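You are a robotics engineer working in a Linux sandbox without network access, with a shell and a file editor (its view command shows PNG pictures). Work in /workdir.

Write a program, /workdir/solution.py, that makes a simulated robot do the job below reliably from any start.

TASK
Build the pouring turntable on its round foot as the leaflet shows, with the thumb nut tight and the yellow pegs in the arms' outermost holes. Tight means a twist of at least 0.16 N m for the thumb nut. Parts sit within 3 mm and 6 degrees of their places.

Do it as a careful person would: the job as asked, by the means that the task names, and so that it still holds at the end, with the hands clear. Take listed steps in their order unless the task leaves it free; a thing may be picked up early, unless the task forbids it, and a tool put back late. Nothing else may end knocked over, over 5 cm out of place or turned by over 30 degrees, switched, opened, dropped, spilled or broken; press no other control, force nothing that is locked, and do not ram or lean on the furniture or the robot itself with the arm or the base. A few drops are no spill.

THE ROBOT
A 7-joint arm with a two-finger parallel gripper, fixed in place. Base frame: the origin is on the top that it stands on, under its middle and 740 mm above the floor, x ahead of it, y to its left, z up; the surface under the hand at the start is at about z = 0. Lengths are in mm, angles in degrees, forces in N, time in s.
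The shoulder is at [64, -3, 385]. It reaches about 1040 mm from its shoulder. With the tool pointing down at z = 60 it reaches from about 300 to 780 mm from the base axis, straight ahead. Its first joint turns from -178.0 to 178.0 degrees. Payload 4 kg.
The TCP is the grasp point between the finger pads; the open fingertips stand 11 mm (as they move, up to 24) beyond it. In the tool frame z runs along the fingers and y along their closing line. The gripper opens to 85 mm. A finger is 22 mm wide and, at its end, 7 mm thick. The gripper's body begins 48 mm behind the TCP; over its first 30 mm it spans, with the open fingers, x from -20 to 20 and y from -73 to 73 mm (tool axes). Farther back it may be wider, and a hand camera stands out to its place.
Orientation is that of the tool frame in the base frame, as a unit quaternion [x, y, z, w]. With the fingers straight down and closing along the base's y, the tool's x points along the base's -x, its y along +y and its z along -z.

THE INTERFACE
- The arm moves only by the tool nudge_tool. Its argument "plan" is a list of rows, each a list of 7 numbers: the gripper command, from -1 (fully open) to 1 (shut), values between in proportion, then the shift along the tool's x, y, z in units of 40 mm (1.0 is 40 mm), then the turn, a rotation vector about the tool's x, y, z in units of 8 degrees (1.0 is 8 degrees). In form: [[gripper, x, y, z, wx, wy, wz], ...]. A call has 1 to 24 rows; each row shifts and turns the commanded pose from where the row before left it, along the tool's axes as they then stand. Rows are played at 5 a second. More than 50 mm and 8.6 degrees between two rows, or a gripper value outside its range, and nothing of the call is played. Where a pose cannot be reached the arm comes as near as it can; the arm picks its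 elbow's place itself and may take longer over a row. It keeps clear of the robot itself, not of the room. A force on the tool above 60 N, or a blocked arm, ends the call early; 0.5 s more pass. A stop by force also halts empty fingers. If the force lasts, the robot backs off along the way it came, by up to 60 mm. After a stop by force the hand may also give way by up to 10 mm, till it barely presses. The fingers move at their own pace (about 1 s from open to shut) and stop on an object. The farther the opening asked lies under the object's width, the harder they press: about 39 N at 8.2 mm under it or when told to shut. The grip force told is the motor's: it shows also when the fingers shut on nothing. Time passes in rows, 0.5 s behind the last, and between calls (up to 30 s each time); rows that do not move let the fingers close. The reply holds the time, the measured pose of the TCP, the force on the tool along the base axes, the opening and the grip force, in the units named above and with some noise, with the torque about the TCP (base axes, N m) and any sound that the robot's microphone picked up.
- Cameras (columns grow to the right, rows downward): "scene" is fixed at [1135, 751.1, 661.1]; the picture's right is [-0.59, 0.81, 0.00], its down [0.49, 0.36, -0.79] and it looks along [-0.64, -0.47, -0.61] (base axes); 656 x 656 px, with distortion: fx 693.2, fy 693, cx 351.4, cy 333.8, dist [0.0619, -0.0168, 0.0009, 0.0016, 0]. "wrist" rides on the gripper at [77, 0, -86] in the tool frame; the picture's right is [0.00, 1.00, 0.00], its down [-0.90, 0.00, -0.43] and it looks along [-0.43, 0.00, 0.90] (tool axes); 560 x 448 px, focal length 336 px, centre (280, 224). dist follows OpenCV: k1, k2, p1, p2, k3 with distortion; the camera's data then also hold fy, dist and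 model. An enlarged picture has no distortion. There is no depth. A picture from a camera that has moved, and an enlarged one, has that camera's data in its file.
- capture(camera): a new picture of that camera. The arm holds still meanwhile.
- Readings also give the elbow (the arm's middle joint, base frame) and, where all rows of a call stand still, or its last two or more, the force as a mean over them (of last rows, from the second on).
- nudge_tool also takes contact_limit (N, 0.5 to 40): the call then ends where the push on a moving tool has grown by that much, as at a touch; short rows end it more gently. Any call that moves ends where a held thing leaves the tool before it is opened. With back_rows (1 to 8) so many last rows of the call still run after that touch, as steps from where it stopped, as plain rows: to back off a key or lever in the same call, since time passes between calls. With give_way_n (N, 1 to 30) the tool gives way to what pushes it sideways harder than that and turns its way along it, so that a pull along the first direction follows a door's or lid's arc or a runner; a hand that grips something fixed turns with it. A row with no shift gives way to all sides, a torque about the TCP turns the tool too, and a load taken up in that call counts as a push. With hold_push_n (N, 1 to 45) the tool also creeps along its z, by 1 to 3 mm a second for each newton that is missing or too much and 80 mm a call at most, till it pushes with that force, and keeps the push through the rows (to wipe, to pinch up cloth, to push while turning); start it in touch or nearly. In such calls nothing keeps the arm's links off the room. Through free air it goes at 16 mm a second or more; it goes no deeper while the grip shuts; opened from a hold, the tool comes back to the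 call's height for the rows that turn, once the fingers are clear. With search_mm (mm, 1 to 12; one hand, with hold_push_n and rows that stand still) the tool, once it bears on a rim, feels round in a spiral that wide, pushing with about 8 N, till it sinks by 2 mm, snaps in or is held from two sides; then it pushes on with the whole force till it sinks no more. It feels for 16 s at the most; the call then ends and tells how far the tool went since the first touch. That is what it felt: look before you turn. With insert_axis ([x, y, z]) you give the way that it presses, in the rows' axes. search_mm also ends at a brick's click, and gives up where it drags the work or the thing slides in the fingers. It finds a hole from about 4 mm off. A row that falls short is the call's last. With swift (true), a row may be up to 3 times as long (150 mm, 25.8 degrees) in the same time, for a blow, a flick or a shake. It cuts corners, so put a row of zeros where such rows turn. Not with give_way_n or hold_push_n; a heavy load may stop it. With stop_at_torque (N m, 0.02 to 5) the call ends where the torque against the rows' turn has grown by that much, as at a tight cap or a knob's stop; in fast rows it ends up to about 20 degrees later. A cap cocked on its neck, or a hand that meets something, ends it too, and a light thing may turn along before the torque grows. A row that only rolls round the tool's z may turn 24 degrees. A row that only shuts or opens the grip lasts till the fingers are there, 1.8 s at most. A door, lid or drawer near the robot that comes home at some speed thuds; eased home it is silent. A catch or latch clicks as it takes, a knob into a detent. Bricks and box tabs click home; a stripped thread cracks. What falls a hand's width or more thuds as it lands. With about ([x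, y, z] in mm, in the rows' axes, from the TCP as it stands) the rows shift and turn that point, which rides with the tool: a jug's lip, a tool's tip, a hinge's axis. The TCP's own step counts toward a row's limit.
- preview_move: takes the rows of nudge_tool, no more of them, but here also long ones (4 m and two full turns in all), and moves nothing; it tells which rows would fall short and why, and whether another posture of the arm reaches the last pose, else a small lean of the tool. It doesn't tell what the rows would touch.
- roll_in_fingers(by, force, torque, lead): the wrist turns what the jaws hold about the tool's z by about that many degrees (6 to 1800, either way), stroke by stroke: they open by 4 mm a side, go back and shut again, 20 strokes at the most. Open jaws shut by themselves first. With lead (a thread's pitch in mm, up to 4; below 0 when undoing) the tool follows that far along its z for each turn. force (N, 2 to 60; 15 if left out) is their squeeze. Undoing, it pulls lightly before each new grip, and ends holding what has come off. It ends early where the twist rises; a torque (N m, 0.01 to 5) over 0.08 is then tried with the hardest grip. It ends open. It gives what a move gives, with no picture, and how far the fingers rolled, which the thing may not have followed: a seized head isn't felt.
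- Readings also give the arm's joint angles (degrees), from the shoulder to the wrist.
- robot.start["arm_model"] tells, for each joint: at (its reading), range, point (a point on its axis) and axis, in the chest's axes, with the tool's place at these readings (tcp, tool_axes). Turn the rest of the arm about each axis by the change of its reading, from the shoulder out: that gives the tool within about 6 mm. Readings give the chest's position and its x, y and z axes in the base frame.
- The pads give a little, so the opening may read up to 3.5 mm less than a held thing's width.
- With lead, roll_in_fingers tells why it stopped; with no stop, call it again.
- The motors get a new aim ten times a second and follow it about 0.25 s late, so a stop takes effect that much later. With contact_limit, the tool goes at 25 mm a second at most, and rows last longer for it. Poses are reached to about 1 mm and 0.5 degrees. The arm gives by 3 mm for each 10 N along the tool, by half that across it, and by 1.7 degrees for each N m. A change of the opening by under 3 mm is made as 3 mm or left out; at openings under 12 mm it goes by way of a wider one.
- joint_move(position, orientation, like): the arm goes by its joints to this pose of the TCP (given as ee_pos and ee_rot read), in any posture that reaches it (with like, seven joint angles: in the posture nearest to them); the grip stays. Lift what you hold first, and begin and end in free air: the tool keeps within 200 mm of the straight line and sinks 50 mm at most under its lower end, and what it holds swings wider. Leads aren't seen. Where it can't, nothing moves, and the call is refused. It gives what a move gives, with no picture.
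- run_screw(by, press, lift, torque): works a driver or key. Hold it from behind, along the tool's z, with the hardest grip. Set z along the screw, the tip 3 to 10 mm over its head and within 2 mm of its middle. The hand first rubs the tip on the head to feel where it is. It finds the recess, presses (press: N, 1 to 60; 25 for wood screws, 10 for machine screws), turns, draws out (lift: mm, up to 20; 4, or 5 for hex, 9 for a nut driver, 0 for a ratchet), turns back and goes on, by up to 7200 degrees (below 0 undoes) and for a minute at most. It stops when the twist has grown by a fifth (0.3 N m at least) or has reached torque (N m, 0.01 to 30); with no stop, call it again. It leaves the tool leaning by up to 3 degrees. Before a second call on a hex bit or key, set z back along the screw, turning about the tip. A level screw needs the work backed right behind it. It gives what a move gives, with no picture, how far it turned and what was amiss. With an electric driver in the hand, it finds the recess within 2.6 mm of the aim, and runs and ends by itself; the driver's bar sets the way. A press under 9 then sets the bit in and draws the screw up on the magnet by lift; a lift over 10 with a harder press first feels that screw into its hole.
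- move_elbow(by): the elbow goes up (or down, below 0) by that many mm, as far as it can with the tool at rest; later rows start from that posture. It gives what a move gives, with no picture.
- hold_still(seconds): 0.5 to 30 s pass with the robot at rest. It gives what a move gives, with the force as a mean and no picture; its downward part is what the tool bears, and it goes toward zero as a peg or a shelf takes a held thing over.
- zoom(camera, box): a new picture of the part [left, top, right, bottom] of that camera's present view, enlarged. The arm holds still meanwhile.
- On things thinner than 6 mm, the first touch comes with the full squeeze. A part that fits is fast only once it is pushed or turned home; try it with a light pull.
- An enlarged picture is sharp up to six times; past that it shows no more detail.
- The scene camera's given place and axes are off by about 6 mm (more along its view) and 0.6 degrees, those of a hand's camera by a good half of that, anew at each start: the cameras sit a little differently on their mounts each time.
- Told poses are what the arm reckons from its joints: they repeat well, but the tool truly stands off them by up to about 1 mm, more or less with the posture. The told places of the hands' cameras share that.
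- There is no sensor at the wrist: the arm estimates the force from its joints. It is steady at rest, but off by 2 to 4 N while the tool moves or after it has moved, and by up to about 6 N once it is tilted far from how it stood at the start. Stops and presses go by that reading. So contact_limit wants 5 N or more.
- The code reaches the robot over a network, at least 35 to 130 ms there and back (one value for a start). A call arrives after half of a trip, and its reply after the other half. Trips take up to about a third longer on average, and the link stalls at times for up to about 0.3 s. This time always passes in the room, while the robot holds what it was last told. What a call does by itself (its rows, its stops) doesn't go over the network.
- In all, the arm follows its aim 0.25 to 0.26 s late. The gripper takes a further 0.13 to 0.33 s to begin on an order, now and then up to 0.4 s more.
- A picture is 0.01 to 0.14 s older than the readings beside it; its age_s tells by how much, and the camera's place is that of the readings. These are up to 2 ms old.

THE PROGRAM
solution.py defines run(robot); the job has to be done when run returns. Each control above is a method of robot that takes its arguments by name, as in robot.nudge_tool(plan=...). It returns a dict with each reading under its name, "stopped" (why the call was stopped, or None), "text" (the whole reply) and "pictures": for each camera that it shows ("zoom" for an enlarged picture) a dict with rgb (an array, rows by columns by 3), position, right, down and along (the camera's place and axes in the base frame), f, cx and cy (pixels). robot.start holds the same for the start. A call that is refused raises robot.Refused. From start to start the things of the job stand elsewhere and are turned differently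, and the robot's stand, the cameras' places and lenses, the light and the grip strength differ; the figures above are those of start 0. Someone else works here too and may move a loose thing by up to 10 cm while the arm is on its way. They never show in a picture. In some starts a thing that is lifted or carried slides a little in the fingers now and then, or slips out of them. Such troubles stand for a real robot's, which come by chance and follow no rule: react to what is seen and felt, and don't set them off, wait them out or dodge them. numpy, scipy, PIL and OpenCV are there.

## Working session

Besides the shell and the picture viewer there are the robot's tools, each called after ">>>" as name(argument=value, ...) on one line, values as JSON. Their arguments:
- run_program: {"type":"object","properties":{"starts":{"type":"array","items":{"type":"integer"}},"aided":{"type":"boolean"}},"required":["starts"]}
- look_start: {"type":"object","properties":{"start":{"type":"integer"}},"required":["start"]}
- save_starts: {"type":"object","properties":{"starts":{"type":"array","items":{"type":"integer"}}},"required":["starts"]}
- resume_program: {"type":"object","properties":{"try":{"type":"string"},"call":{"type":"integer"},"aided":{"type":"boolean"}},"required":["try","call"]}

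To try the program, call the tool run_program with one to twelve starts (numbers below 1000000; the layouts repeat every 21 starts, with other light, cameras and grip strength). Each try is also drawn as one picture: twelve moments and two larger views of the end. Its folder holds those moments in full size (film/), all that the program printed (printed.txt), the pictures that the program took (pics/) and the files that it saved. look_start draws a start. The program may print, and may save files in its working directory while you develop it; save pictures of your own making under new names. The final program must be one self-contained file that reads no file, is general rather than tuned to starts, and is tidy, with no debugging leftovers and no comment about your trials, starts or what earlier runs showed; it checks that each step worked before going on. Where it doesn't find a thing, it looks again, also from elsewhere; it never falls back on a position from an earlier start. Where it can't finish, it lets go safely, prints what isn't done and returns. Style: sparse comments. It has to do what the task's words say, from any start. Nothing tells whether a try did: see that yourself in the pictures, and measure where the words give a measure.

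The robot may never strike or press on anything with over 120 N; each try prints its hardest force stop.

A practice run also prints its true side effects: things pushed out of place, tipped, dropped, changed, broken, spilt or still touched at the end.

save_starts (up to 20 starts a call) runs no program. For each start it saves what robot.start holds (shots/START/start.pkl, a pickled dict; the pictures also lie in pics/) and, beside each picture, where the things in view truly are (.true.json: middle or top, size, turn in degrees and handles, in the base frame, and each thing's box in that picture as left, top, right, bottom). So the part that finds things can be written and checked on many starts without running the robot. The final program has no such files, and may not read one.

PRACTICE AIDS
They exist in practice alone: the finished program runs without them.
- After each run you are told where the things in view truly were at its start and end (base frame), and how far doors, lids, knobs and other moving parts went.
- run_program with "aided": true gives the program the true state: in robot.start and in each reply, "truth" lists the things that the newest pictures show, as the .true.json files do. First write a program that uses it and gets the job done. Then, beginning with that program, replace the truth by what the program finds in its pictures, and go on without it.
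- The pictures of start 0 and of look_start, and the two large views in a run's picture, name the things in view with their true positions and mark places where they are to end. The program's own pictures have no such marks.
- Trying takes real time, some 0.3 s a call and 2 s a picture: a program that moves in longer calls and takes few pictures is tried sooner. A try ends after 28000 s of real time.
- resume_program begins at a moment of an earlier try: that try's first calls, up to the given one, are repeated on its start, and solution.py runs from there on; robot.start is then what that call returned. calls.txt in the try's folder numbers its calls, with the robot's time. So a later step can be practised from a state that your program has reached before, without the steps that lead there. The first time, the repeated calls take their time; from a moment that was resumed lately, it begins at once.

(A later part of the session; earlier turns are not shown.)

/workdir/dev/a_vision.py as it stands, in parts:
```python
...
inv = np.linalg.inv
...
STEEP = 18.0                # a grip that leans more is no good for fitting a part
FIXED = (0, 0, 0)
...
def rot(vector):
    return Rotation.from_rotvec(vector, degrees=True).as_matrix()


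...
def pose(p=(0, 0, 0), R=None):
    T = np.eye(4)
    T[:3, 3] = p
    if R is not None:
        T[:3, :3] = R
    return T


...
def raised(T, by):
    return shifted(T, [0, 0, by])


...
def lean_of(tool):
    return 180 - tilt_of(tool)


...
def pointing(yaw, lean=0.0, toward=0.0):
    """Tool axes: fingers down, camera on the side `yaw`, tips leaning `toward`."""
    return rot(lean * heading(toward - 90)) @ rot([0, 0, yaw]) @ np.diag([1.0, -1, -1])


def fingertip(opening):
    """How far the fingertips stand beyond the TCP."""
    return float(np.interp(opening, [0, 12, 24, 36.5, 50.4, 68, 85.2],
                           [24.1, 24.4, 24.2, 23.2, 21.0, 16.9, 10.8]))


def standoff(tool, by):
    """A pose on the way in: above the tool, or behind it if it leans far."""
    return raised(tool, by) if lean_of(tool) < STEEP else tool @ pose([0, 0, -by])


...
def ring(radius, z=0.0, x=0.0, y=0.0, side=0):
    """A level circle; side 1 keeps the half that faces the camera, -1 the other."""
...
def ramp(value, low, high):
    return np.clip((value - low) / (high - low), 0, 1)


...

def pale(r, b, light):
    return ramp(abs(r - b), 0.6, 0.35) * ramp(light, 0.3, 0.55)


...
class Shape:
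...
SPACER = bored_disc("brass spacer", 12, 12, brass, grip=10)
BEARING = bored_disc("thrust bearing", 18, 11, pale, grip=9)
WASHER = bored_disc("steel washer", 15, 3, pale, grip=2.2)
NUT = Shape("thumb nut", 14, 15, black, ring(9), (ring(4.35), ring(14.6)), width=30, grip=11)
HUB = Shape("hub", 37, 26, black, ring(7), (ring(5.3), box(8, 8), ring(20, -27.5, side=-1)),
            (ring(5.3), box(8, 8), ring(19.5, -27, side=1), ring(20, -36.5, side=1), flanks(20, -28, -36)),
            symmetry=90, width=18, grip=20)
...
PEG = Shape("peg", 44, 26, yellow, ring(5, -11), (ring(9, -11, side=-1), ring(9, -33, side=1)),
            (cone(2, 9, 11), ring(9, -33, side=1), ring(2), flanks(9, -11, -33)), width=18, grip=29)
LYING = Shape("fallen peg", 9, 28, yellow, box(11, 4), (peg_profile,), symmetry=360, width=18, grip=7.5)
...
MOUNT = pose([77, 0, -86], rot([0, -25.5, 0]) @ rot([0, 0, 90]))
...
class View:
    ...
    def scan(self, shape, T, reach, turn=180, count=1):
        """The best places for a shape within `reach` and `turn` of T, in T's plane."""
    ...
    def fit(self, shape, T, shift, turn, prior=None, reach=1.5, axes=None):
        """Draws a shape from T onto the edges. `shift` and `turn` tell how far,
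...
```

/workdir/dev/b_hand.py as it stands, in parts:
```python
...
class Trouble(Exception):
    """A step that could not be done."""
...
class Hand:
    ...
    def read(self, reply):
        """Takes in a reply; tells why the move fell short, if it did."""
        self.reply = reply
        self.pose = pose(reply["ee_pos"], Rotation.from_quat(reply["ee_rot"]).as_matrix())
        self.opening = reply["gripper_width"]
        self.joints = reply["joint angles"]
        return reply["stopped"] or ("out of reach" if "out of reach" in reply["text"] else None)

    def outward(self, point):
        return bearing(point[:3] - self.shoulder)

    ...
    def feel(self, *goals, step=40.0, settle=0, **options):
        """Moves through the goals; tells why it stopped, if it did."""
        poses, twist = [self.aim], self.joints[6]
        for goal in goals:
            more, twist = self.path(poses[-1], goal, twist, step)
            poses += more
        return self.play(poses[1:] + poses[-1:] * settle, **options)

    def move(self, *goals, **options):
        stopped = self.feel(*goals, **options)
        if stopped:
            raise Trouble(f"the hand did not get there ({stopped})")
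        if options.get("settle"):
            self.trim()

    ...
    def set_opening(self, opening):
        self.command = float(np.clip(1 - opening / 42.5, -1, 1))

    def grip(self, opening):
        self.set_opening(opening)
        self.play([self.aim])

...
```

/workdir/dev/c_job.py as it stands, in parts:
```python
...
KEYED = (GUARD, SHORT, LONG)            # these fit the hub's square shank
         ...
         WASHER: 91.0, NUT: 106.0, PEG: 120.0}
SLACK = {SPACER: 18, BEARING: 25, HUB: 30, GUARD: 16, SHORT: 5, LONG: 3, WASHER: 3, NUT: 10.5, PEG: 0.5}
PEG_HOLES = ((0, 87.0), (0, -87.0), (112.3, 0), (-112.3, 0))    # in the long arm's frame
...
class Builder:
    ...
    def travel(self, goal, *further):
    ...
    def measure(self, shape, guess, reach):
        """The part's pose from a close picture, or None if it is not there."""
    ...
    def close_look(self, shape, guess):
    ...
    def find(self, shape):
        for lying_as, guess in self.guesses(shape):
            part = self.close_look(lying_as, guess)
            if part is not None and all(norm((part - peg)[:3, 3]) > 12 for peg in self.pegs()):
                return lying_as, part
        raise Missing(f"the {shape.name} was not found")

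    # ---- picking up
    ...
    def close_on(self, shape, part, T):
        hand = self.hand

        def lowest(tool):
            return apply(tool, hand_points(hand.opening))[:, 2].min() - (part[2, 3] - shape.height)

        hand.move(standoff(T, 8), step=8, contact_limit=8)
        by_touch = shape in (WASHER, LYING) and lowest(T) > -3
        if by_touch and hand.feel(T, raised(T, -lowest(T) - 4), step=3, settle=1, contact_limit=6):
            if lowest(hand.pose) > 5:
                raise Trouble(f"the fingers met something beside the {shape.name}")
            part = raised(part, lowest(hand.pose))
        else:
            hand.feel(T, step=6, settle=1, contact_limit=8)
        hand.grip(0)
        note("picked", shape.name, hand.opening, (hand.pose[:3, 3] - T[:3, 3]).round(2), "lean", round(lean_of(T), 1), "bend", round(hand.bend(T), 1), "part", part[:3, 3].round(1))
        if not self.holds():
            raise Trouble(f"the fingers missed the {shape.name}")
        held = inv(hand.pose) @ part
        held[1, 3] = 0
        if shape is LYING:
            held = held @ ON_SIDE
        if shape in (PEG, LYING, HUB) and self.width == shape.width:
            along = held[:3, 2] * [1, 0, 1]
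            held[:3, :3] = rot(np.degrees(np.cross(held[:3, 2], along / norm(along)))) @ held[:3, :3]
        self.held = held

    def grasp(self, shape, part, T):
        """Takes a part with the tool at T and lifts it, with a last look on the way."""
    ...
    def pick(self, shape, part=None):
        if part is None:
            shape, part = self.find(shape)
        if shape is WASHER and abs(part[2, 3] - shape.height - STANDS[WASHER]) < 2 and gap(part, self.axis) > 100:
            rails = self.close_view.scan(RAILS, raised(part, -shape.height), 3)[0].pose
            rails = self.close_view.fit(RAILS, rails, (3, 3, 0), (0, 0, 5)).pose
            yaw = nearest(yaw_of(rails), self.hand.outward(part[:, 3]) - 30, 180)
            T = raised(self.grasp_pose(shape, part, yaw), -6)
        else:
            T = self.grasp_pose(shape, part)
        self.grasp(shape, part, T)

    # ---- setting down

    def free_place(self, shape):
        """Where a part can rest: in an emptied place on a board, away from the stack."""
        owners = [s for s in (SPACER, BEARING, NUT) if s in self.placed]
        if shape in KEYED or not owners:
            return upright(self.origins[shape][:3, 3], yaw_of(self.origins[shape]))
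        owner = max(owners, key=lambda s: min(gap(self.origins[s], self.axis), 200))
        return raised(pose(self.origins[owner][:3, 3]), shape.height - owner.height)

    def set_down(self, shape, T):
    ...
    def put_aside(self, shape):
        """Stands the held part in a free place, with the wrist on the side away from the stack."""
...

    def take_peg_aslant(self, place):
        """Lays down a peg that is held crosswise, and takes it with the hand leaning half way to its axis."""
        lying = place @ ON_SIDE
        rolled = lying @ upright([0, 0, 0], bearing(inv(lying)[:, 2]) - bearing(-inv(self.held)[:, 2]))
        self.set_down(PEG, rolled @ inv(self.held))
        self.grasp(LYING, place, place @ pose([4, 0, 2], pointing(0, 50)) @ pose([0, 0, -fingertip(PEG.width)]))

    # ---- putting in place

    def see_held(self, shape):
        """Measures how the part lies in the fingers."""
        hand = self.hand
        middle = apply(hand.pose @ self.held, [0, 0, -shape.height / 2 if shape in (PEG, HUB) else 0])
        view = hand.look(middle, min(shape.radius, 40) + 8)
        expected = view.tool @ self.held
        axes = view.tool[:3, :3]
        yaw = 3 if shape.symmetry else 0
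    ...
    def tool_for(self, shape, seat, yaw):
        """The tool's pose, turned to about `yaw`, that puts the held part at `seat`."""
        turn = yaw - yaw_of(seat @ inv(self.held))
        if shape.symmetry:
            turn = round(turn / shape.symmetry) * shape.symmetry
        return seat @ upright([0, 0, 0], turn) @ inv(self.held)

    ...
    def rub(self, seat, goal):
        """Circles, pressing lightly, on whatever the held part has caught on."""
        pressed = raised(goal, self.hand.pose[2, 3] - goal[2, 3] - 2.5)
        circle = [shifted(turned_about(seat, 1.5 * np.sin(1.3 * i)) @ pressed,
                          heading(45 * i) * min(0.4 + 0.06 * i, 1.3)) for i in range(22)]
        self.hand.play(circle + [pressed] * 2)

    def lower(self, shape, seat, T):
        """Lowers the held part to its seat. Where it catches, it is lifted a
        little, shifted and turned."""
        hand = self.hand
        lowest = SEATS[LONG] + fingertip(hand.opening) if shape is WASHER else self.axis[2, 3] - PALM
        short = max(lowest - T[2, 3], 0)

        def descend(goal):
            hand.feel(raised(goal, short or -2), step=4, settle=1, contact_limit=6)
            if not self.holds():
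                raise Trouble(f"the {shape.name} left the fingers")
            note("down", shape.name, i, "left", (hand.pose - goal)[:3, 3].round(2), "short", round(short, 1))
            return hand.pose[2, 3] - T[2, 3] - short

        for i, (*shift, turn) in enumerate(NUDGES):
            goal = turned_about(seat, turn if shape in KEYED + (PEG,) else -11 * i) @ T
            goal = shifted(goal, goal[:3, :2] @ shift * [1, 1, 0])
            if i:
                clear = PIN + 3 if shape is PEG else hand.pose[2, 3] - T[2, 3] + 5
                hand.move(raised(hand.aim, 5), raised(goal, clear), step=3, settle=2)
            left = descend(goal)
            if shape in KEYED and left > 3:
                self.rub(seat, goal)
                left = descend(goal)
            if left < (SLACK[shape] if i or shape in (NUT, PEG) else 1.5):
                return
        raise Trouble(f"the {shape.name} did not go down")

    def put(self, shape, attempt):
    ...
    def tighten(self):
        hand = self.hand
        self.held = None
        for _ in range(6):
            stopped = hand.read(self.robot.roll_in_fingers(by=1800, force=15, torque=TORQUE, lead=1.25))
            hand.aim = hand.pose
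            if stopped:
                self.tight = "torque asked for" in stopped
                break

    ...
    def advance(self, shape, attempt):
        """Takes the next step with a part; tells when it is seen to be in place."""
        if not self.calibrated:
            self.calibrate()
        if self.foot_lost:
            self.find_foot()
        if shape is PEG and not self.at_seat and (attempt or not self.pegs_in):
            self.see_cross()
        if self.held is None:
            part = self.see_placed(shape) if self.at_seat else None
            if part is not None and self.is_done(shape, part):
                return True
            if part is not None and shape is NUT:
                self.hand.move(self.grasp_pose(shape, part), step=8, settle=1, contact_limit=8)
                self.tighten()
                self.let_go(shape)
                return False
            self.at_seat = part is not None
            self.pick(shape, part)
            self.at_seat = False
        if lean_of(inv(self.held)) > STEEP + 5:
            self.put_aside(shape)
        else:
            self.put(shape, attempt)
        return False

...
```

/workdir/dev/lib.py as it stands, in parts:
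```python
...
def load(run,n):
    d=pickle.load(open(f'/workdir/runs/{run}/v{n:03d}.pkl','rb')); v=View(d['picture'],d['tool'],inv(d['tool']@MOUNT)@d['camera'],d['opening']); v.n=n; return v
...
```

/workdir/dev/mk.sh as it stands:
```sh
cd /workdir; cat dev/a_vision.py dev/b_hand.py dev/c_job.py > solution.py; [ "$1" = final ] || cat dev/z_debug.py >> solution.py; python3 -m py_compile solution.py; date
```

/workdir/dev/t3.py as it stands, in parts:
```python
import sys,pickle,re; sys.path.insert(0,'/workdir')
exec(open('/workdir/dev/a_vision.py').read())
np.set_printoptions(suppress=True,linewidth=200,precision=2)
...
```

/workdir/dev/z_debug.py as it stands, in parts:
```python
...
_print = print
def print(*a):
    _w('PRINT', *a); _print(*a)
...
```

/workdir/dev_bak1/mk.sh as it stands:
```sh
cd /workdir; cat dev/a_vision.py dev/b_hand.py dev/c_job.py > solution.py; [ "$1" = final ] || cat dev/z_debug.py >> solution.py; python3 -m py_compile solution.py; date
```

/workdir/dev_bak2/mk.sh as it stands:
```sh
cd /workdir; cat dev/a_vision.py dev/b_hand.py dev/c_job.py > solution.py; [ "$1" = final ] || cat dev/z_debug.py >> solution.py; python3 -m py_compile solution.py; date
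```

```bash
cd /workdir; python3 - <<'E'
p='dev/c_job.py'; s=open(p).read()
def rep(a,b):
    global s
    assert s.count(a)==1,(s.count(a),a); s=s.replace(a,b)
rep("WASHER: 3, NUT: 10.5, PEG: 0.5}","WASHER: 3, NUT: 8.7, PEG: 1.5}")
rep('''        def descend(goal):
            hand.feel(raised(goal, short or -2), step=4, settle=1, contact_limit=6)''','''        def descend(goal, limit):
            hand.feel(raised(goal, short or -2), step=4, settle=1, contact_limit=limit)''')
rep("else -11 * i) @ T","else -10 * i) @ T")
rep('''            left = descend(goal)
            if shape in KEYED and left > 3:
                self.rub(seat, goal)
                left = descend(goal)
            if left < (SLACK[shape] if i or shape in (NUT, PEG) else 1.5):''','''            left = descend(goal, 10 if i and shape in (SPACER, BEARING, HUB) else 6)
            if shape in KEYED and left > 3:
                self.rub(seat, goal)
                left = descend(goal, 6)
            if left < (SLACK[shape] if i or shape in (NUT, PEG) else 3):''')
rep('''        by_touch = shape in (WASHER, LYING) and lowest(T) > -3
        if by_touch and hand.feel(T, raised(T, -lowest(T) - 4), step=3, settle=1, contact_limit=6):
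            if lowest(hand.pose) > 5:
                raise Trouble(f"the fingers met something beside the {shape.name}")
            part = raised(part, lowest(hand.pose))
        else:
            hand.feel(T, step=6, settle=1, contact_limit=8)
''','''        by_touch = shape in (WASHER, LYING) and lowest(T) > -3
        touched = by_touch and hand.feel(T, raised(T, -lowest(T) - 4), step=3, settle=1, contact_limit=6)
        if not touched:
            hand.feel(T, step=6, settle=1, contact_limit=8)
        if lowest(hand.pose) > (5 if touched else max(shape.height - 2, 2)):
            raise Trouble(f"the fingers met something beside the {shape.name}")
        if touched:
            part = raised(part, lowest(hand.pose))
''')
rep('''            part = self.close_look(lying_as, guess)
''','''            part = self.close_look(lying_as, guess)
            upturned = self.measure(UPTURNED, guess, 20) if shape is NUT else None
            if upturned is not None:
                return UPTURNED, upturned
''')
rep('''        self.grasp(shape, part, T)

    # ---- setting down''','''        self.grasp(shape, part, T)
        if shape is UPTURNED:
            self.turn_nut_over()

    # ---- setting down''')
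rep('''    # ---- putting in place
''','''    def turn_nut_over(self):
        """Sets down the upturned nut, tips it onto its rim and from there onto its collar."""
        hand = self.hand
        place = self.free_place(NUT)
        yaw = hand.outward(place[:, 3]) - 70
        place = pose(self.set_down(NUT, self.tool_for(NUT, place, yaw))[:3, 3])
        for heights, (x, z) in (((5.5, 15), (7, 1.7)), ((15, 8.5), (-3, 3))):
            take, leave = (raised(place, height - NUT.height) @ pose(R=pointing(yaw, lean, yaw))
                           @ pose([x, 0, z - fingertip(NUT.width)]) for height, lean in zip(heights, (55, -35)))
            self.travel(standoff(take, 40))
            hand.move(standoff(take, 5), step=8, settle=2)
            hand.feel(take, step=3, settle=1, contact_limit=6)
            hand.grip(0)
            self.held = inv(leave) @ place
            self.set_down(NUT, leave)
        self.put_by = NUT, place

    # ---- putting in place
''')
rep('''            self.at_seat = False
        if lean_of(inv(self.held)) > STEEP + 5:''','''            self.at_seat = False
        elif lean_of(inv(self.held)) > STEEP + 5:''')
open(p,'w').write(s)
p='dev/a_vision.py'; s=open(p).read()
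rep('''def pale(r, b, light):''','''def gold(r, b, light):
    return ramp(r - b, 0.35, 0.7)


def pale(r, b, light):''')
rep('''NUT = Shape("thumb nut", 14, 15, black, ring(9), (ring(4.35), ring(14.6)), width=30, grip=11)
''','''NUT = Shape("thumb nut", 14, 15, black, ring(11), (ring(4.35), ring(14.6)), width=30, grip=11)
UPTURNED = Shape("upturned nut", 14, 15, gold, ring(6.7), (ring(4.95), ring(8.6), ring(14.6, -2.9)),
                 width=30, grip=12)
''')
open(p,'w').write(s)
E
sed -n '/def advance/,/def recover/p' dev/c_job.py; python3 - <<'E'
exec(open('/workdir/dev/lib.py').read())
err=pose([-0.65,-0.73,4.8],rot([-0.29,0.03,0.02]))
for n in (60,61):
    v=load('016_start3',n); v.camera=v.tool@MOUNT@err
    s=v.scan(UPTURNED,pose([399.5,236.7,101]),20)[0]; m=v.fit(UPTURNED,s.pose,(5,5,5),FIXED)
    print(n,round(s.score,2),m.pose[:3,3],m.score,np.array(m.shares))
for n in (52,53):
    v=load('016_start3',n); v.camera=v.tool@MOUNT@err
    print([(sh.name,v.scan(sh,pose([91,404,23]),20)[0].score) for sh in (NUT,UPTURNED)])
for n in (58,59):
    v=load('016_start3',n); v.camera=v.tool@MOUNT@err
    for sh in (NUT,UPTURNED): print(n,sh.name,[(m.pose[:3,3].round(0),round(m.score,2)) for m in v.scan(sh,pose([478,217,101]),126,count=2)])
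E
```

```text
    def advance(self, shape, attempt):
        """Takes the next step with a part; tells when it is seen to be in place."""
        if not self.calibrated:
            self.calibrate()
        if self.foot_lost:
            self.find_foot()
        if shape is PEG and not self.at_seat and (attempt or not self.pegs_in):
            self.see_cross()
        if self.held is None:
            part = self.see_placed(shape) if self.at_seat else None
            if part is not None and self.is_done(shape, part):
                return True
            if part is not None and shape is NUT:
                self.hand.move(self.grasp_pose(shape, part), step=8, settle=1, contact_limit=8)
                self.tighten()
                self.let_go(shape)
                return False
            self.at_seat = part is not None
            self.pick(shape, part)
            self.at_seat = False
        elif lean_of(inv(self.held)) > STEEP + 5:
            self.put_aside(shape)
        else:
            self.put(shape, attempt)
        return False

    def recover(self):
60 0.75 [399.51 236.69 100.17] 0.9151453684922245 [1.   0.93 0.82]
61 0.68 [399.32 236.71 100.56] 0.9163286004056795 [1.   0.96 0.79]
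[('thumb nut', 0.7521940469741821), ('upturned nut', 0.013534853234887123)]
[('thumb nut', 0.7539322376251221), ('upturned nut', 0.01387055404484272)]
58 thumb nut [(array([402., 237., 101.]), 0.83), (array([483., 223., 101.]), 0.29)]
58 upturned nut [(array([402., 236., 101.]), 0.9), (array([457., 143., 101.]), 0.36)]
59 thumb nut [(array([400., 238., 101.]), 0.72), (array([473., 225., 101.]), 0.22)]
59 upturned nut [(array([401., 237., 101.]), 0.83), (array([490., 281., 101.]), 0.21)]
```

```bash
cd /workdir; python3 - <<'E'
p='dev/c_job.py'; s=open(p).read()
def rep(a,b):
    global s
    assert s.count(a)==1,(s.count(a),a); s=s.replace(a,b)
rep('''            self.at_seat = False
        elif lean_of(inv(self.held)) > STEEP + 5:
            self.put_aside(shape)
        else:
            self.put(shape, attempt)
        return False''','''            self.at_seat = False
        if self.held is None:
            return False
        if lean_of(inv(self.held)) > STEEP + 5:
            self.put_aside(shape)
        else:
            self.put(shape, attempt)
        return False''')
rep("for _ in range(6):\n            stopped","for _ in range(5):\n            stopped")
open(p,'w').write(s)
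E
grep -n ' 278.6 ' runs/016_start3/calls.txt
cat > dev/x4.py <<'E'
hand.aim = hand.pose; hand.set_opening(40)
hand.mount_error = pose([-0.65,-0.73,4.8],rot([-0.29,0.03,0.02]))
b.views = []; b.origins[NUT] = pose([91.4, 403.8, 23])
_t = Builder.tighten
def _stop(self):
    _print('would tighten', self.hand.pose[:3, 3]); _t(self)
Builder.tighten = _stop
del todo[1:]
E
echo "/workdir/runs/016_start3/state_7.pkl /workdir/dev/x4.py" > dev/resume.txt; sh dev/mk.sh
```

```text
174:174 278.6 s nudge_tool
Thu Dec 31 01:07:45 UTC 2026
```

```bash
cd /workdir; cat dev/resume.txt; cat dev/x4.py; wc -l dev/*.py solution.py; cat dev/mk.sh; cat dev/z_debug.py
```

```text
/workdir/runs/016_start3/state_7.pkl /workdir/dev/x4.py
hand.aim = hand.pose; hand.set_opening(40)
hand.mount_error = pose([-0.65,-0.73,4.8],rot([-0.29,0.03,0.02]))
b.views = []; b.origins[NUT] = pose([91.4, 403.8, 23])
_t = Builder.tighten
def _stop(self):
    _print('would tighten', self.hand.pose[:3, 3]); _t(self)
Builder.tighten = _stop
del todo[1:]
   467 dev/a_vision.py
   168 dev/b_hand.py
    55 dev/base0.py
   758 dev/c_job.py
    21 dev/chk.py
    32 dev/ex1.py
    23 dev/ex2.py
    31 dev/lib.py
    54 dev/meas.py
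    32 dev/meas2.py
    41 dev/meas3.py
    25 dev/meas4.py
    11 dev/mont.py
    17 dev/t1.py
    19 dev/t10.py
    15 dev/t11.py
    20 dev/t12.py
    14 dev/t2.py
    30 dev/t3.py
    32 dev/t4.py
    26 dev/t5.py
    20 dev/t6.py
    23 dev/t7.py
    12 dev/t8.py
    29 dev/t9.py
    20 dev/x1.py
    19 dev/x2.py
    17 dev/x3.py
     8 dev/x4.py
    14 dev/x_base.py
    72 dev/z_debug.py
  1465 solution.py
  3590 total
cd /workdir; cat dev/a_vision.py dev/b_hand.py dev/c_job.py > solution.py; [ "$1" = final ] || cat dev/z_debug.py >> solution.py; python3 -m py_compile solution.py; date


# ---- debug hooks
import pickle as _pk, time as _time
from PIL import Image as _Im
np.set_printoptions(suppress=True, linewidth=220, precision=2)
_n = [0]
_log = open('log.txt', 'a')
_t0 = _time.time()
def _w(*a):
    _log.write(' '.join(str(x) for x in a) + '\n'); _log.flush()
def note(*a):
    _w('*', *a)
_print = print
def print(*a):
    _w('PRINT', *a); _print(*a)
_fit, _scan, _look, _read = View.fit, View.scan, Hand.look, Hand.read
def _look2(self, *a, **k):
    v = _look(self, *a, **k); _n[0] += 1; v.n = _n[0]; v.k = 0
    _pk.dump(dict(picture=dict(rgb=v.rgb.astype(np.uint8), f=v.f, cx=v.centre[0] + .5, cy=v.centre[1] + .5), camera=v.camera, tool=v.tool, opening=self.opening, truth=self.reply.get('truth')), open(f'v{v.n:03d}.pkl', 'wb'))
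    _w(f'  [v{v.n} t={self.reply["t"]} real={_time.time() - _t0:.0f} off={self.offsets[-1]} noise={v.noise:.3f} light={v.light:.0f}]')
    return v
def _fit2(self, shape, T, *a, **k):
    m = _fit(self, shape, T, *a, **k)
    _w(f'    fit v{self.n} {shape.name}: {m.pose[:3,3]} yaw {yaw_of(m.pose):.1f} tilt {tilt_of(m.pose):.1f} score {m.score:.2f} {np.array(m.shares)}')
    if m.score < getattr(self, 'drawn', -1) - .1: return m
    self.drawn = m.score
    im = self.rgb.astype(np.uint8); eye = apply(inv(m.pose), self.camera[:3, 3])
    for o in shape.edges or shape.outlines:
        for u in self.project(apply(m.pose, o(eye)[0])):
            if 0 <= u[0] < im.shape[1] - 1 and 0 <= u[1] < im.shape[0] - 1: cv2.circle(im, (int(round(u[0])), int(round(u[1]))), 1, (255, 0, 255), -1)
    cv2.putText(im, f'v{self.n} {shape.name} {m.score:.2f}', (5, 22), 0, .8, (0, 255, 0), 2)
    _Im.fromarray(im).save(f'o{self.n:03d}.jpg', quality=85)
    return m
def _scan2(self, shape, *a, **k):
    ms = _scan(self, shape, *a, **k)
    _w(f'    scan v{self.n} {shape.name}:', ' '.join(f'{m.pose[:3,3].round(0)}@{yaw_of(m.pose):.0f}={m.score:.2f}' for m in ms))
    return ms
def _read2(self, reply):
    r = _read(self, reply)
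    extra = [l for l in reply['text'].split('\n') if not l.startswith(('t:', 'ee_', 'ft_', 'torque', 'gripper_', 'joint', 'elbow', 'chest', 'mean force'))]
    _w('  >> t', reply['t'], reply['ee_pos'], f'yaw {yaw_of(self.pose):.0f} F', reply['ft_force'], 'w', reply['gripper_width'], 'j', [int(j) for j in self.joints], ('!! ' + str([e[:170] for e in extra])) if extra else '')
    return r
View.fit, View.scan, Hand.look, Hand.read = _fit2, _scan2, _look2, _read2
_SH = {s.name: s for s in STACK + (PEG, FOOT, LYING)}
_install = Builder.install
def _install2(self, shape):
    d = {k: v for k, v in self.__dict__.items() if k not in ('robot', 'hand', 'close_view', 'put_by')}
    d['views'] = [dict(picture=dict(rgb=v.rgb.astype(np.uint8), f=v.f, cx=v.centre[0] + .5, cy=v.centre[1] + .5), tool=v.tool, n=v.n) for v in self.views]
    for k in ('origins', 'placed'): d[k] = {s.name: T for s, T in d[k].items()}
    h = {k: v for k, v in self.hand.__dict__.items() if k not in ('robot', 'reply')}
    name = f'state_{len(self.placed) + self.pegs_in}.pkl'
    _pk.dump((d, h, self.hand.reply['t']), open(name, 'wb'))
    _w('* ==== install', shape.name, name, 't', self.hand.reply['t'])
    return _install(self, shape)
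Builder.install = _install2
_run = run
def run(robot):
    if robot.start['t'] < 1: return _run(robot)
    path = open('/workdir/dev/resume.txt').read().split()
    d, h, t = _pk.load(open(path[0], 'rb'))
    hand = Hand.__new__(Hand); hand.__dict__.update(h); hand.robot = robot
    robot.start.setdefault('stopped', None); hand.read(robot.start)
    b = Builder.__new__(Builder); b.__dict__.update(d); b.robot = robot; b.hand = hand; b.put_by = None
    for k in ('origins', 'placed'): setattr(b, k, {_SH[n]: T for n, T in d[k].items()})
    b.views = [View(v['picture'], v['tool'], hand.mount_error, 85) for v in d['views']]
    for v, w in zip(b.views, d['views']): v.n = 900 + w['n']
    todo = (list(STACK) + [PEG] * 4)[len(b.placed) + b.pegs_in:]
    g = globals(); g.update(b=b, hand=hand, todo=todo, robot=robot)
    for f in path[1:]: exec(open(f).read(), g)
    while todo and b.install(todo[0]): del todo[0]
    b.rise(); print('left', [s.name for s in todo])
```

```bash
cd /workdir; cat dev/a_vision.py
```

```text
"""Builds the pouring turntable on its foot.

Parts are found by matching their outlines in the wrist camera's pictures. Each
one is measured again in the fingers, set in place by touch, and checked.
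Lengths are in mm and angles in degrees. A part's frame lies in the middle of
its top, with z up.
"""
from contextlib import suppress
from dataclasses import dataclass
from itertools import product
from typing import Callable

import cv2
import numpy as np
from scipy.optimize import least_squares
from scipy.spatial.transform import Rotation

inv = np.linalg.inv
norm = np.linalg.norm

STEEP = 18.0                # a grip that leans more is no good for fitting a part
FIXED = (0, 0, 0)


# ---------------------------------------------------------------- geometry

def rot(vector):
    return Rotation.from_rotvec(vector, degrees=True).as_matrix()


def rotvec(R):
    return Rotation.from_matrix(R).as_rotvec(degrees=True)


def pose(p=(0, 0, 0), R=None):
    T = np.eye(4)
    T[:3, 3] = p
    if R is not None:
        T[:3, :3] = R
    return T


def upright(p, yaw=0.0):
    return pose(p, rot([0, 0, yaw]))


def shifted(T, by):
    return pose(T[:3, 3] + by, T[:3, :3])


def raised(T, by):
    return shifted(T, [0, 0, by])


def turned_about(T, angle):
    """The motion that turns things about the upright line through T."""
    return upright(T[:3, 3], angle) @ pose(-T[:3, 3])


def apply(T, points):
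    return np.asarray(points, float) @ T[:3, :3].T + T[:3, 3]


def heading(yaw):
    return np.array([np.cos(np.radians(yaw)), np.sin(np.radians(yaw)), 0.0])


def bearing(vector):
    return np.degrees(np.arctan2(vector[1], vector[0]))


def yaw_of(T):
    return bearing(T[:, 0])


def tilt_of(T):
    return np.degrees(np.arccos(np.clip(T[2, 2], -1, 1)))


def lean_of(tool):
    return 180 - tilt_of(tool)


def nearest(angle, to, period):
    """The angle, give or take whole periods, that lies nearest to another."""
    return to + (angle - to + period / 2) % period - period / 2


def pointing(yaw, lean=0.0, toward=0.0):
    """Tool axes: fingers down, camera on the side `yaw`, tips leaning `toward`."""
    return rot(lean * heading(toward - 90)) @ rot([0, 0, yaw]) @ np.diag([1.0, -1, -1])


def fingertip(opening):
    """How far the fingertips stand beyond the TCP."""
    return float(np.interp(opening, [0, 12, 24, 36.5, 50.4, 68, 85.2],
                           [24.1, 24.4, 24.2, 23.2, 21.0, 16.9, 10.8]))


def standoff(tool, by):
    """A pose on the way in: above the tool, or behind it if it leans far."""
    return raised(tool, by) if lean_of(tool) < STEEP else tool @ pose([0, 0, -by])


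def gap(a, b):
    """Level distance between two poses."""
    return norm(a[:2, 3] - b[:2, 3])


# ---------------------------------------------------------------- outlines
# An outline maps the camera's place, in the part's frame, to points and tangents.

def ring(radius, z=0.0, x=0.0, y=0.0, side=0):
    """A level circle; side 1 keeps the half that faces the camera, -1 the other."""
    def outline(eye):
        a = np.linspace(0, 2 * np.pi, int(np.clip(radius * 8, 40, 160)), endpoint=False)
        out = np.stack([np.cos(a), np.sin(a), 0 * a], 1)
        out = out[side * (out @ (eye - [x, y, 0])) >= 0]
        return out * radius + [x, y, z], np.cross([0, 0, 1], out)
    return outline


def cone(tip, base, height):
    """What shows of a cone's base circle, with the lines where its side turns out of sight."""
    slope = (base - tip) / height
    points, tangents = ring(base, -height)(np.zeros(3))

    def outline(eye):
        limit = (tip - slope * eye[2]) / max(norm(eye[:2]), 1e-6)
        if limit < -0.99:
            return points, tangents
        shows = points @ heading(bearing(eye)) > limit * base
        sides = [heading(bearing(eye) + s * np.degrees(np.arccos(min(limit, 1)))) for s in (1, -1)]
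        lines = segments([[tip * s, base * s - [0, 0, height]] for s in sides], 0.8)
        return np.vstack([points[shows], lines[0]]), np.vstack([tangents[shows], lines[1]])
    return outline


def segments(ends, spacing):
    points, tangents = [], []
    for a, b in np.asarray(ends, float):
        n = max(int(norm(b - a) / spacing), 4)
        points.append(a + (b - a) * np.linspace(0.07, 0.93, n)[:, None])
        tangents.append(np.tile((b - a) / norm(b - a), (n, 1)))
    return np.vstack(points), np.vstack(tangents)


def box(half_x, half_y, z=0.0, x=0.0, y=0.0):
    corners = np.array([[1, 1, 0], [-1, 1, 0], [-1, -1, 0], [1, -1, 0]]) * [half_x, half_y, 0]
    corners = corners + [x, y, z]
    edges = segments(np.stack([corners, np.roll(corners, 1, 0)], 1), (half_x + half_y) / 30)
    return lambda eye: edges


def flanks(radius, top, bottom):
    """The two lines where an upright cylinder turns out of sight."""
    def outline(eye):
        spread = np.degrees(np.arccos(min(radius / max(norm(eye[:2]), 1e-6), 1)))
        sides = [heading(bearing(eye) + s * spread) * radius for s in (1, -1)]
        return segments([[s + [0, 0, top], s + [0, 0, bottom]] for s in sides], (top - bottom) / 16)
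    return outline


def square_exit(half, top, bottom):
    """As much of a square hole's lower edge as shows through it."""
    points, tangents = box(half, half, bottom)(None)

    def outline(eye):
        at_top = points + (eye - points) * (top - bottom) / (eye[2] - bottom)
        shows = abs(at_top[:, :2]).max(1) < half - 0.7
        return points[shows], tangents[shows]
    return outline


def peg_profile(eye):
    """A peg on its side with its pin along x, as it covers the plane through its axis."""
    widen = norm(eye[1:]) / eye[2]
    pieces = ((-22, 2, -11, 9), (-11, 9, 11, 9), (13, 4, 21, 4))
    return segments([[(x0, side * r0 * widen, 0), (x1, side * r1 * widen, 0)]
                     for x0, r0, x1, r1 in pieces for side in (1, -1)], 0.6)


def ramp(value, low, high):
    return np.clip((value - low) / (high - low), 0, 1)


# Colour tests take log(R/G), log(B/G) and the brightness against the picture's.
def brass(r, b, light):
    return ramp(light, 0.3, 0.55) * (0.75 + 0.25 * ramp(r - b, 0.05, 0.3))


def gold(r, b, light):
    return ramp(r - b, 0.35, 0.7)


def pale(r, b, light):
    return ramp(abs(r - b), 0.6, 0.35) * ramp(light, 0.3, 0.55)


def black(r, b, light):
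    return ramp(abs(r - b), 0.7, 0.4) * (0.4 + 0.6 * ramp(light, 1.0, 0.65))


def teal(r, b, light):
    return (0.4 + 0.6 * ramp(b - r, 0.0, 0.15)) * ramp(light, 1.1, 0.85)


def orange(r, b, light):
    return ramp(r, 0.2, 0.33)


def blue(r, b, light):
    return ramp(b - r, 0.3, 0.5)


def any_colour(r, b, light):
    return np.ones_like(r)


def yellow(r, b, light):
    return ramp(-b - 3 * np.maximum(r, 0), 0.25, 0.6)


@dataclass(frozen=True, eq=False)
class Shape:
    name: str
    height: float
    radius: float           # of the piece that a close picture has to show
    colour: Callable
    face: Callable          # points that bear the colour
    outlines: tuple         # level ones, for finding
    edges: tuple = ()       # for measuring, if they differ
    symmetry: float = 0     # 0 if round
    width: float = 0        # between the fingers
    grip: float = 0         # fingertips below the top


def bored_disc(name, radius, height, colour, grip):
    top = (ring(5.3), ring(radius - 0.5))
    return Shape(name, height, radius, colour, ring(radius / 2 + 2.5), top,
                 top + (ring(radius, 0.5 - height, side=1),), width=2 * radius, grip=grip)


def arm(name, radius, colour, outlines, hole_top, peg_holes):
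    edges = outlines + (square_exit(9.35, hole_top, hole_top - 6),)
    edges += tuple(ring(4.2, x=side * x) for x in peg_holes for side in (1, -1))
    return Shape(name, 12, radius, colour, box(radius / 2, 10), outlines, edges, symmetry=180, width=32, grip=10)


SPACER = bored_disc("brass spacer", 12, 12, brass, grip=10)
BEARING = bored_disc("thrust bearing", 18, 11, pale, grip=9)
WASHER = bored_disc("steel washer", 15, 3, pale, grip=2.2)
NUT = Shape("thumb nut", 14, 15, black, ring(11), (ring(4.35), ring(14.6)), width=30, grip=11)
UPTURNED = Shape("upturned nut", 14, 15, gold, ring(6.7), (ring(4.95), ring(8.6), ring(14.6, -2.9)),
                 width=30, grip=12)
HUB = Shape("hub", 37, 26, black, ring(7), (ring(5.3), box(8, 8), ring(20, -27.5, side=-1)),
            (ring(5.3), box(8, 8), ring(19.5, -27, side=1), ring(20, -36.5, side=1), flanks(20, -28, -36)),
            symmetry=90, width=18, grip=20)
GUARD = Shape("drip guard", 14, 26, pale, ring(16), (box(9.3, 9.3), ring(19.5)),
              (box(9.3, 9.3), square_exit(9.3, 0, -14), ring(62, -11.4, side=-1)),
              symmetry=90, width=40, grip=9.5)
SHORT = arm("short arm", 105, orange, (box(9.35, 9.35, -6), box(42, 16, x=58.4), box(42, 16, x=-58.4)),
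            -6, (62, 87))
LONG = arm("long arm", 130, blue, (box(9.35, 9.35), box(126, 16)), 0, (87.3, 112.3))
PEG = Shape("peg", 44, 26, yellow, ring(5, -11), (ring(9, -11, side=-1), ring(9, -33, side=1)),
            (cone(2, 9, 11), ring(9, -33, side=1), ring(2), flanks(9, -11, -33)), width=18, grip=29)
LYING = Shape("fallen peg", 9, 28, yellow, box(11, 4), (peg_profile,), symmetry=360, width=18, grip=7.5)
ON_SIDE = pose([-22, 0, 0], rot([0, -90, 0]))       # the peg's own frame in that of a fallen one

FOOT = Shape("foot", 104, 85, teal, ring(50, -90), (ring(80, -95),))
CROSS = Shape("crossed arms", 12, 130, blue, box(70, 12),
              (box(126, 16), box(16, 42, y=58.4), box(16, 42, y=-58.4)), symmetry=180)
SPINDLE_RINGS = (ring(2.98), ring(3.975, -1.3, side=-1), ring(4.97, -12.9, side=1))
SPINDLE = Shape("spindle", 104, 13, any_colour, ring(2), SPINDLE_RINGS, SPINDLE_RINGS + (flanks(3.975, -2, -11),))
SHANK = Shape("hub's top", 37, 16, black, ring(7), (box(8.1, 8.1), box(9, 9, -1.2)), symmetry=90)
HOLE = Shape("peg hole", 12, 9, any_colour, ring(2), (ring(4.2),))
RAILS = Shape("rails", 8, 26, any_colour, ring(2), (box(20, 14),), symmetry=180)


# ---------------------------------------------------------------- pictures

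MOUNT = pose([77, 0, -86], rot([0, -25.5, 0]) @ rot([0, 0, 90]))


def told_camera(picture):
    axes = np.array([picture["right"], picture["down"], picture["along"]], float).T
    return pose(picture["position"], rot(rotvec(axes)))


@dataclass
class Match:
    pose: np.ndarray
    score: float
    shares: tuple = ()      # of each outline that was seen


def best_of(matches):
    return max(matches, key=lambda match: match.score)


class View:
    """A picture from the wrist camera, with the poses of the tool and the camera."""

    def __init__(self, picture, tool, mount_error, opening):
        self.tool = tool
        self.camera = tool @ MOUNT @ mount_error
        self.f = picture["f"]
        self.centre = np.array([picture["cx"], picture["cy"]]) - 0.5
        self.rgb = picture["rgb"].astype(np.float32)
        self.size = np.array(self.rgb.shape[1::-1])
        self.tones = cv2.GaussianBlur(np.sqrt(self.rgb + 20), (0, 0), 0.9)
        slopes = [cv2.Sobel(self.tones, cv2.CV_32F, *d, scale=1 / 8) for d in ((1, 0), (0, 1))]
        slope = np.sqrt(sum((s ** 2).sum(2) for s in slopes))
        self.noise = max(float(np.median(slope[slope > 1e-4])), 0.008) if slope.max() > 1e-4 else 1.0
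        self.light = float(np.percentile(self.rgb.mean(2), 70)) + 6
        self.clear = self._clear_of_fingers(opening)

    def _clear_of_fingers(self, opening):
        mask = np.ones(self.rgb.shape[:2], np.float32)
        tip, half = fingertip(opening), opening / 2
        for side in (1, -1):
            corners = [[x, side * y, z] for z, reach, out in ((tip, 11, 8), (tip - 40, 18, 45), (-60, 20, 60))
                       for x in (reach, -reach) for y in (half - 1, half + out)]
            hull = cv2.convexHull(self.project(apply(self.tool, corners)).astype(np.int32))
            cv2.fillConvexPoly(mask, hull, 0)
        return mask

    def project(self, points):
        v = (np.asarray(points) - self.camera[:3, 3]) @ self.camera[:3, :3]
        return self.centre + self.f * v[..., :2] / np.maximum(v[..., 2:], 1)

    def at_height(self, T, z):
        """The pose at height z that shows at the same place as T."""
        ray = T[:3, 3] - self.camera[:3, 3]
        return shifted(T, ray * (z - T[2, 3]) / ray[2])

    def pixel_size(self, point):
        return norm(point - self.camera[:3, 3]) / self.f

    @staticmethod
    def sample(image, pixels):
        pixels = pixels.astype(np.float32)
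        return cv2.remap(image, pixels[..., 0], pixels[..., 1], cv2.INTER_LINEAR)

    def flatten(self, image, T, z, half, step):
        """The picture redrawn on the plane at height z of frame T."""
        K = np.array([[self.f, 0, self.centre[0]], [0, self.f, self.centre[1]], [0, 0, 1]])
        grid = np.array([[step, 0, -half * step], [0, step, -half * step], [0, 0, z], [0, 0, 1]])
        H = K @ (inv(self.camera) @ T)[:3] @ grid
        return cv2.warpPerspective(image, H, (2 * half + 1,) * 2,
                                   flags=cv2.INTER_LINEAR | cv2.WARP_INVERSE_MAP)

    def _edge_field(self, T, z, half, step):
        """Edge directions on a plane, as doubled angles, of length 1 at clear edges."""
        zoom = step / self.pixel_size(T[:3, 3])
        tones = cv2.GaussianBlur(self.tones, (0, 0), zoom / 2) if zoom > 1.5 else self.tones
        flat = self.flatten(tones, T, z, half, step)
        seen = cv2.erode(self.flatten(self.clear, T, z, half, step), np.ones((5, 5))) > 0.99
        gx, gy = (cv2.Sobel(flat, cv2.CV_32F, *d, scale=1 / 8) for d in ((1, 0), (0, 1)))
        xx, yy, xy = ((a * b).sum(2) for a, b in ((gx, gx), (gy, gy), (gx, gy)))
        floor = (3 * np.sqrt(np.median((xx + yy)[seen])) + 0.01) ** 2 if seen.any() else 1
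        weight = seen / (xx + yy + floor)
        return [(c * weight).astype(np.float32) for c in (yy - xx, -2 * xy)]

    def scan(self, shape, T, reach, turn=180, count=1):
        """The best places for a shape within `reach` and `turn` of T, in T's plane."""
        eye = apply(inv(T), self.camera[:3, 3])
        outlines = [o(eye) for o in shape.outlines]
        face = shape.face(eye)[0]
        extent = max(norm(p[:, :2], axis=1).max() for p, _ in outlines)
        step = max(0.8 * self.pixel_size(T[:3, 3]), extent / 90, extent * reach / 15000, reach / 330, 0.15)
        margin, inner = int(extent / step) + 2, int(reach / step) + 1
        half = margin + inner
        fields = {z: self._edge_field(T, z, half, step) for z in {round(p[0, 2], 1) for p, _ in outlines}}
        rgb = cv2.GaussianBlur(self.flatten(self.rgb, T, face[0, 2], half, step), (0, 0), 1) + 6
        tint = shape.colour(np.log(rgb[..., 0] / rgb[..., 1]), np.log(rgb[..., 2] / rgb[..., 1]),
                            rgb.mean(2) / self.light).astype(np.float32)

        def correlate(image, points, values):
            stamp = np.zeros((2 * margin + 1,) * 2, np.float32)
            col, row = np.round(points[:, :2] / step + margin).astype(int).T
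            np.add.at(stamp, (row, col), values / len(points))
            return cv2.matchTemplate(image, stamp, cv2.TM_CCORR)

        yaws = [0.0]
        if shape.symmetry:
            span = min(turn, shape.symmetry / 2)
            lever = {90: 12, 360: 18}.get(shape.symmetry, extent)
            yaws = np.linspace(-span, span, 2 * int(span / np.degrees(2 * step / lever)) + 3)
        best = np.full((2 * inner + 1,) * 2, -1, np.float32)
        best_yaw = np.zeros_like(best)
        for yaw in yaws:
            R = rot([0, 0, yaw])
            score = 1.0
            for outline in shape.outlines:
                points, tangents = (v @ R.T for v in outline(R.T @ eye))
                doubled = 2 * np.arctan2(tangents[:, 1], tangents[:, 0])
                cos, sin = fields[round(points[0, 2], 1)]
                agreement = correlate(cos, points, np.cos(doubled)) + correlate(sin, points, np.sin(doubled))
                score = score * np.maximum(agreement, 0.05)
            score = score ** (1 / len(outlines)) * correlate(tint, face @ R.T, 1.0)
            best_yaw[score > best] = yaw
            best = np.maximum(best, score)
        matches = []
        for _ in range(count):
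            row, col = np.unravel_index(best.argmax(), best.shape)
            place = upright([(col - inner) * step, (row - inner) * step, 0], best_yaw[row, col])
            matches.append(Match(T @ place, float(best[row, col])))
            cv2.circle(best, (int(col), int(row)), int(max(shape.width, 20) / step), -1, -1)
        return matches

    def _edges(self, points, tangents, reach):
        """For each model point: the edge across its outline, the normal there, and if one was found."""
        pixels = self.project(points)
        along = self.project(points + 0.05 * tangents) - pixels
        along /= norm(along, axis=1, keepdims=True) + 1e-9
        normals = along[:, ::-1] * [1, -1]
        steps = np.arange(-reach - 1, reach + 1.01, 0.5)
        lines = pixels[:, None] + normals[:, None] * steps[:, None]
        profile = sum(self.sample(self.tones, lines + s * along[:, None]) for s in (-1.5, 0, 1.5)) / 3
        slope = norm(profile[:, 2:] - profile[:, :-2], axis=2)
        left, mid, right = slope[:, :-2], slope[:, 1:-1], slope[:, 2:]
        offsets = steps[2:-2]
        peaks = (mid >= left) & (mid > right) & (mid > 2.2 * self.noise)
        k = (peaks * np.sqrt(mid) * np.exp(-(offsets / reach) ** 2)).argmax(1)
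        i = np.arange(len(k))
        bend = np.minimum(left[i, k] - 2 * mid[i, k] + right[i, k], -1e-9)
        offset = offsets[k] + np.clip(0.25 * (left[i, k] - right[i, k]) / bend, -0.25, 0.25)
        visible = self.sample(self.clear, pixels[:, None])[:, 0] > 0.5
        visible &= ((pixels > reach + 4) & (pixels < self.size - reach - 5)).all(1)
        return pixels + normals * offset[:, None], normals, visible, visible & peaks[i, k]

    def fit(self, shape, T, shift, turn, prior=None, reach=1.5, axes=None):
        """Draws a shape from T onto the edges. `shift` and `turn` tell how far,
        along and about `axes`, it is likely to lie from the prior pose."""
        prior = T if prior is None else prior
        axes = np.eye(3) if axes is None else axes
        sigma = np.maximum(np.r_[shift, turn], 1e-4)
        size = self.pixel_size(T[:3, 3])

        def placed(x):
            return pose(prior[:3, 3] + axes @ x[:3], rot(axes @ x[3:]) @ prior[:3, :3])

        x = np.r_[axes.T @ (T[:3, 3] - prior[:3, 3]), axes.T @ rotvec(T[:3, :3] @ prior[:3, :3].T)]
        for span in (reach, reach, 0.7, 0.4, 0.25, 0.25):
            span = round(max(span / size, 2.5))
            T = placed(x)
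            eye = apply(inv(T), self.camera[:3, 3])
            outlines = [o(eye) for o in shape.edges or shape.outlines]
            points, tangents = (np.vstack(v) for v in zip(*outlines))
            edges, normals, visible, found = self._edges(apply(T, points), tangents @ T[:3, :3].T, span)

            def misses(x):
                return ((self.project(apply(placed(x), points)) - edges) * normals).sum(1)

            for _ in range(4):
                miss = misses(x)
                J = np.stack([(misses(x + d) - miss) / 0.01 for d in np.eye(6) * 0.01], 1)
                weight = found * 0.5 / (1 + (miss / max(span / 4, 0.7)) ** 2) ** 2
                x = x - np.linalg.solve(J.T @ (J * weight[:, None]) + np.diag(sigma ** -2),
                                        J.T @ (weight * miss) + x / sigma ** 2)
        hit = found & (abs(misses(x)) < 0.7 + 0.14 / size)
        cuts = np.cumsum([len(p) for p, _ in outlines])[:-1]
        shares = tuple(h.sum() / v.sum() if v.sum() > 0.15 * len(v) + 3 else np.nan
                       for h, v in zip(np.split(hit, cuts), np.split(visible, cuts)))
        score = 0.0 if visible.sum() < 30 or np.isnan(shares).all() else float(np.nanmean(shares))
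        return Match(placed(x), score, shares)
```

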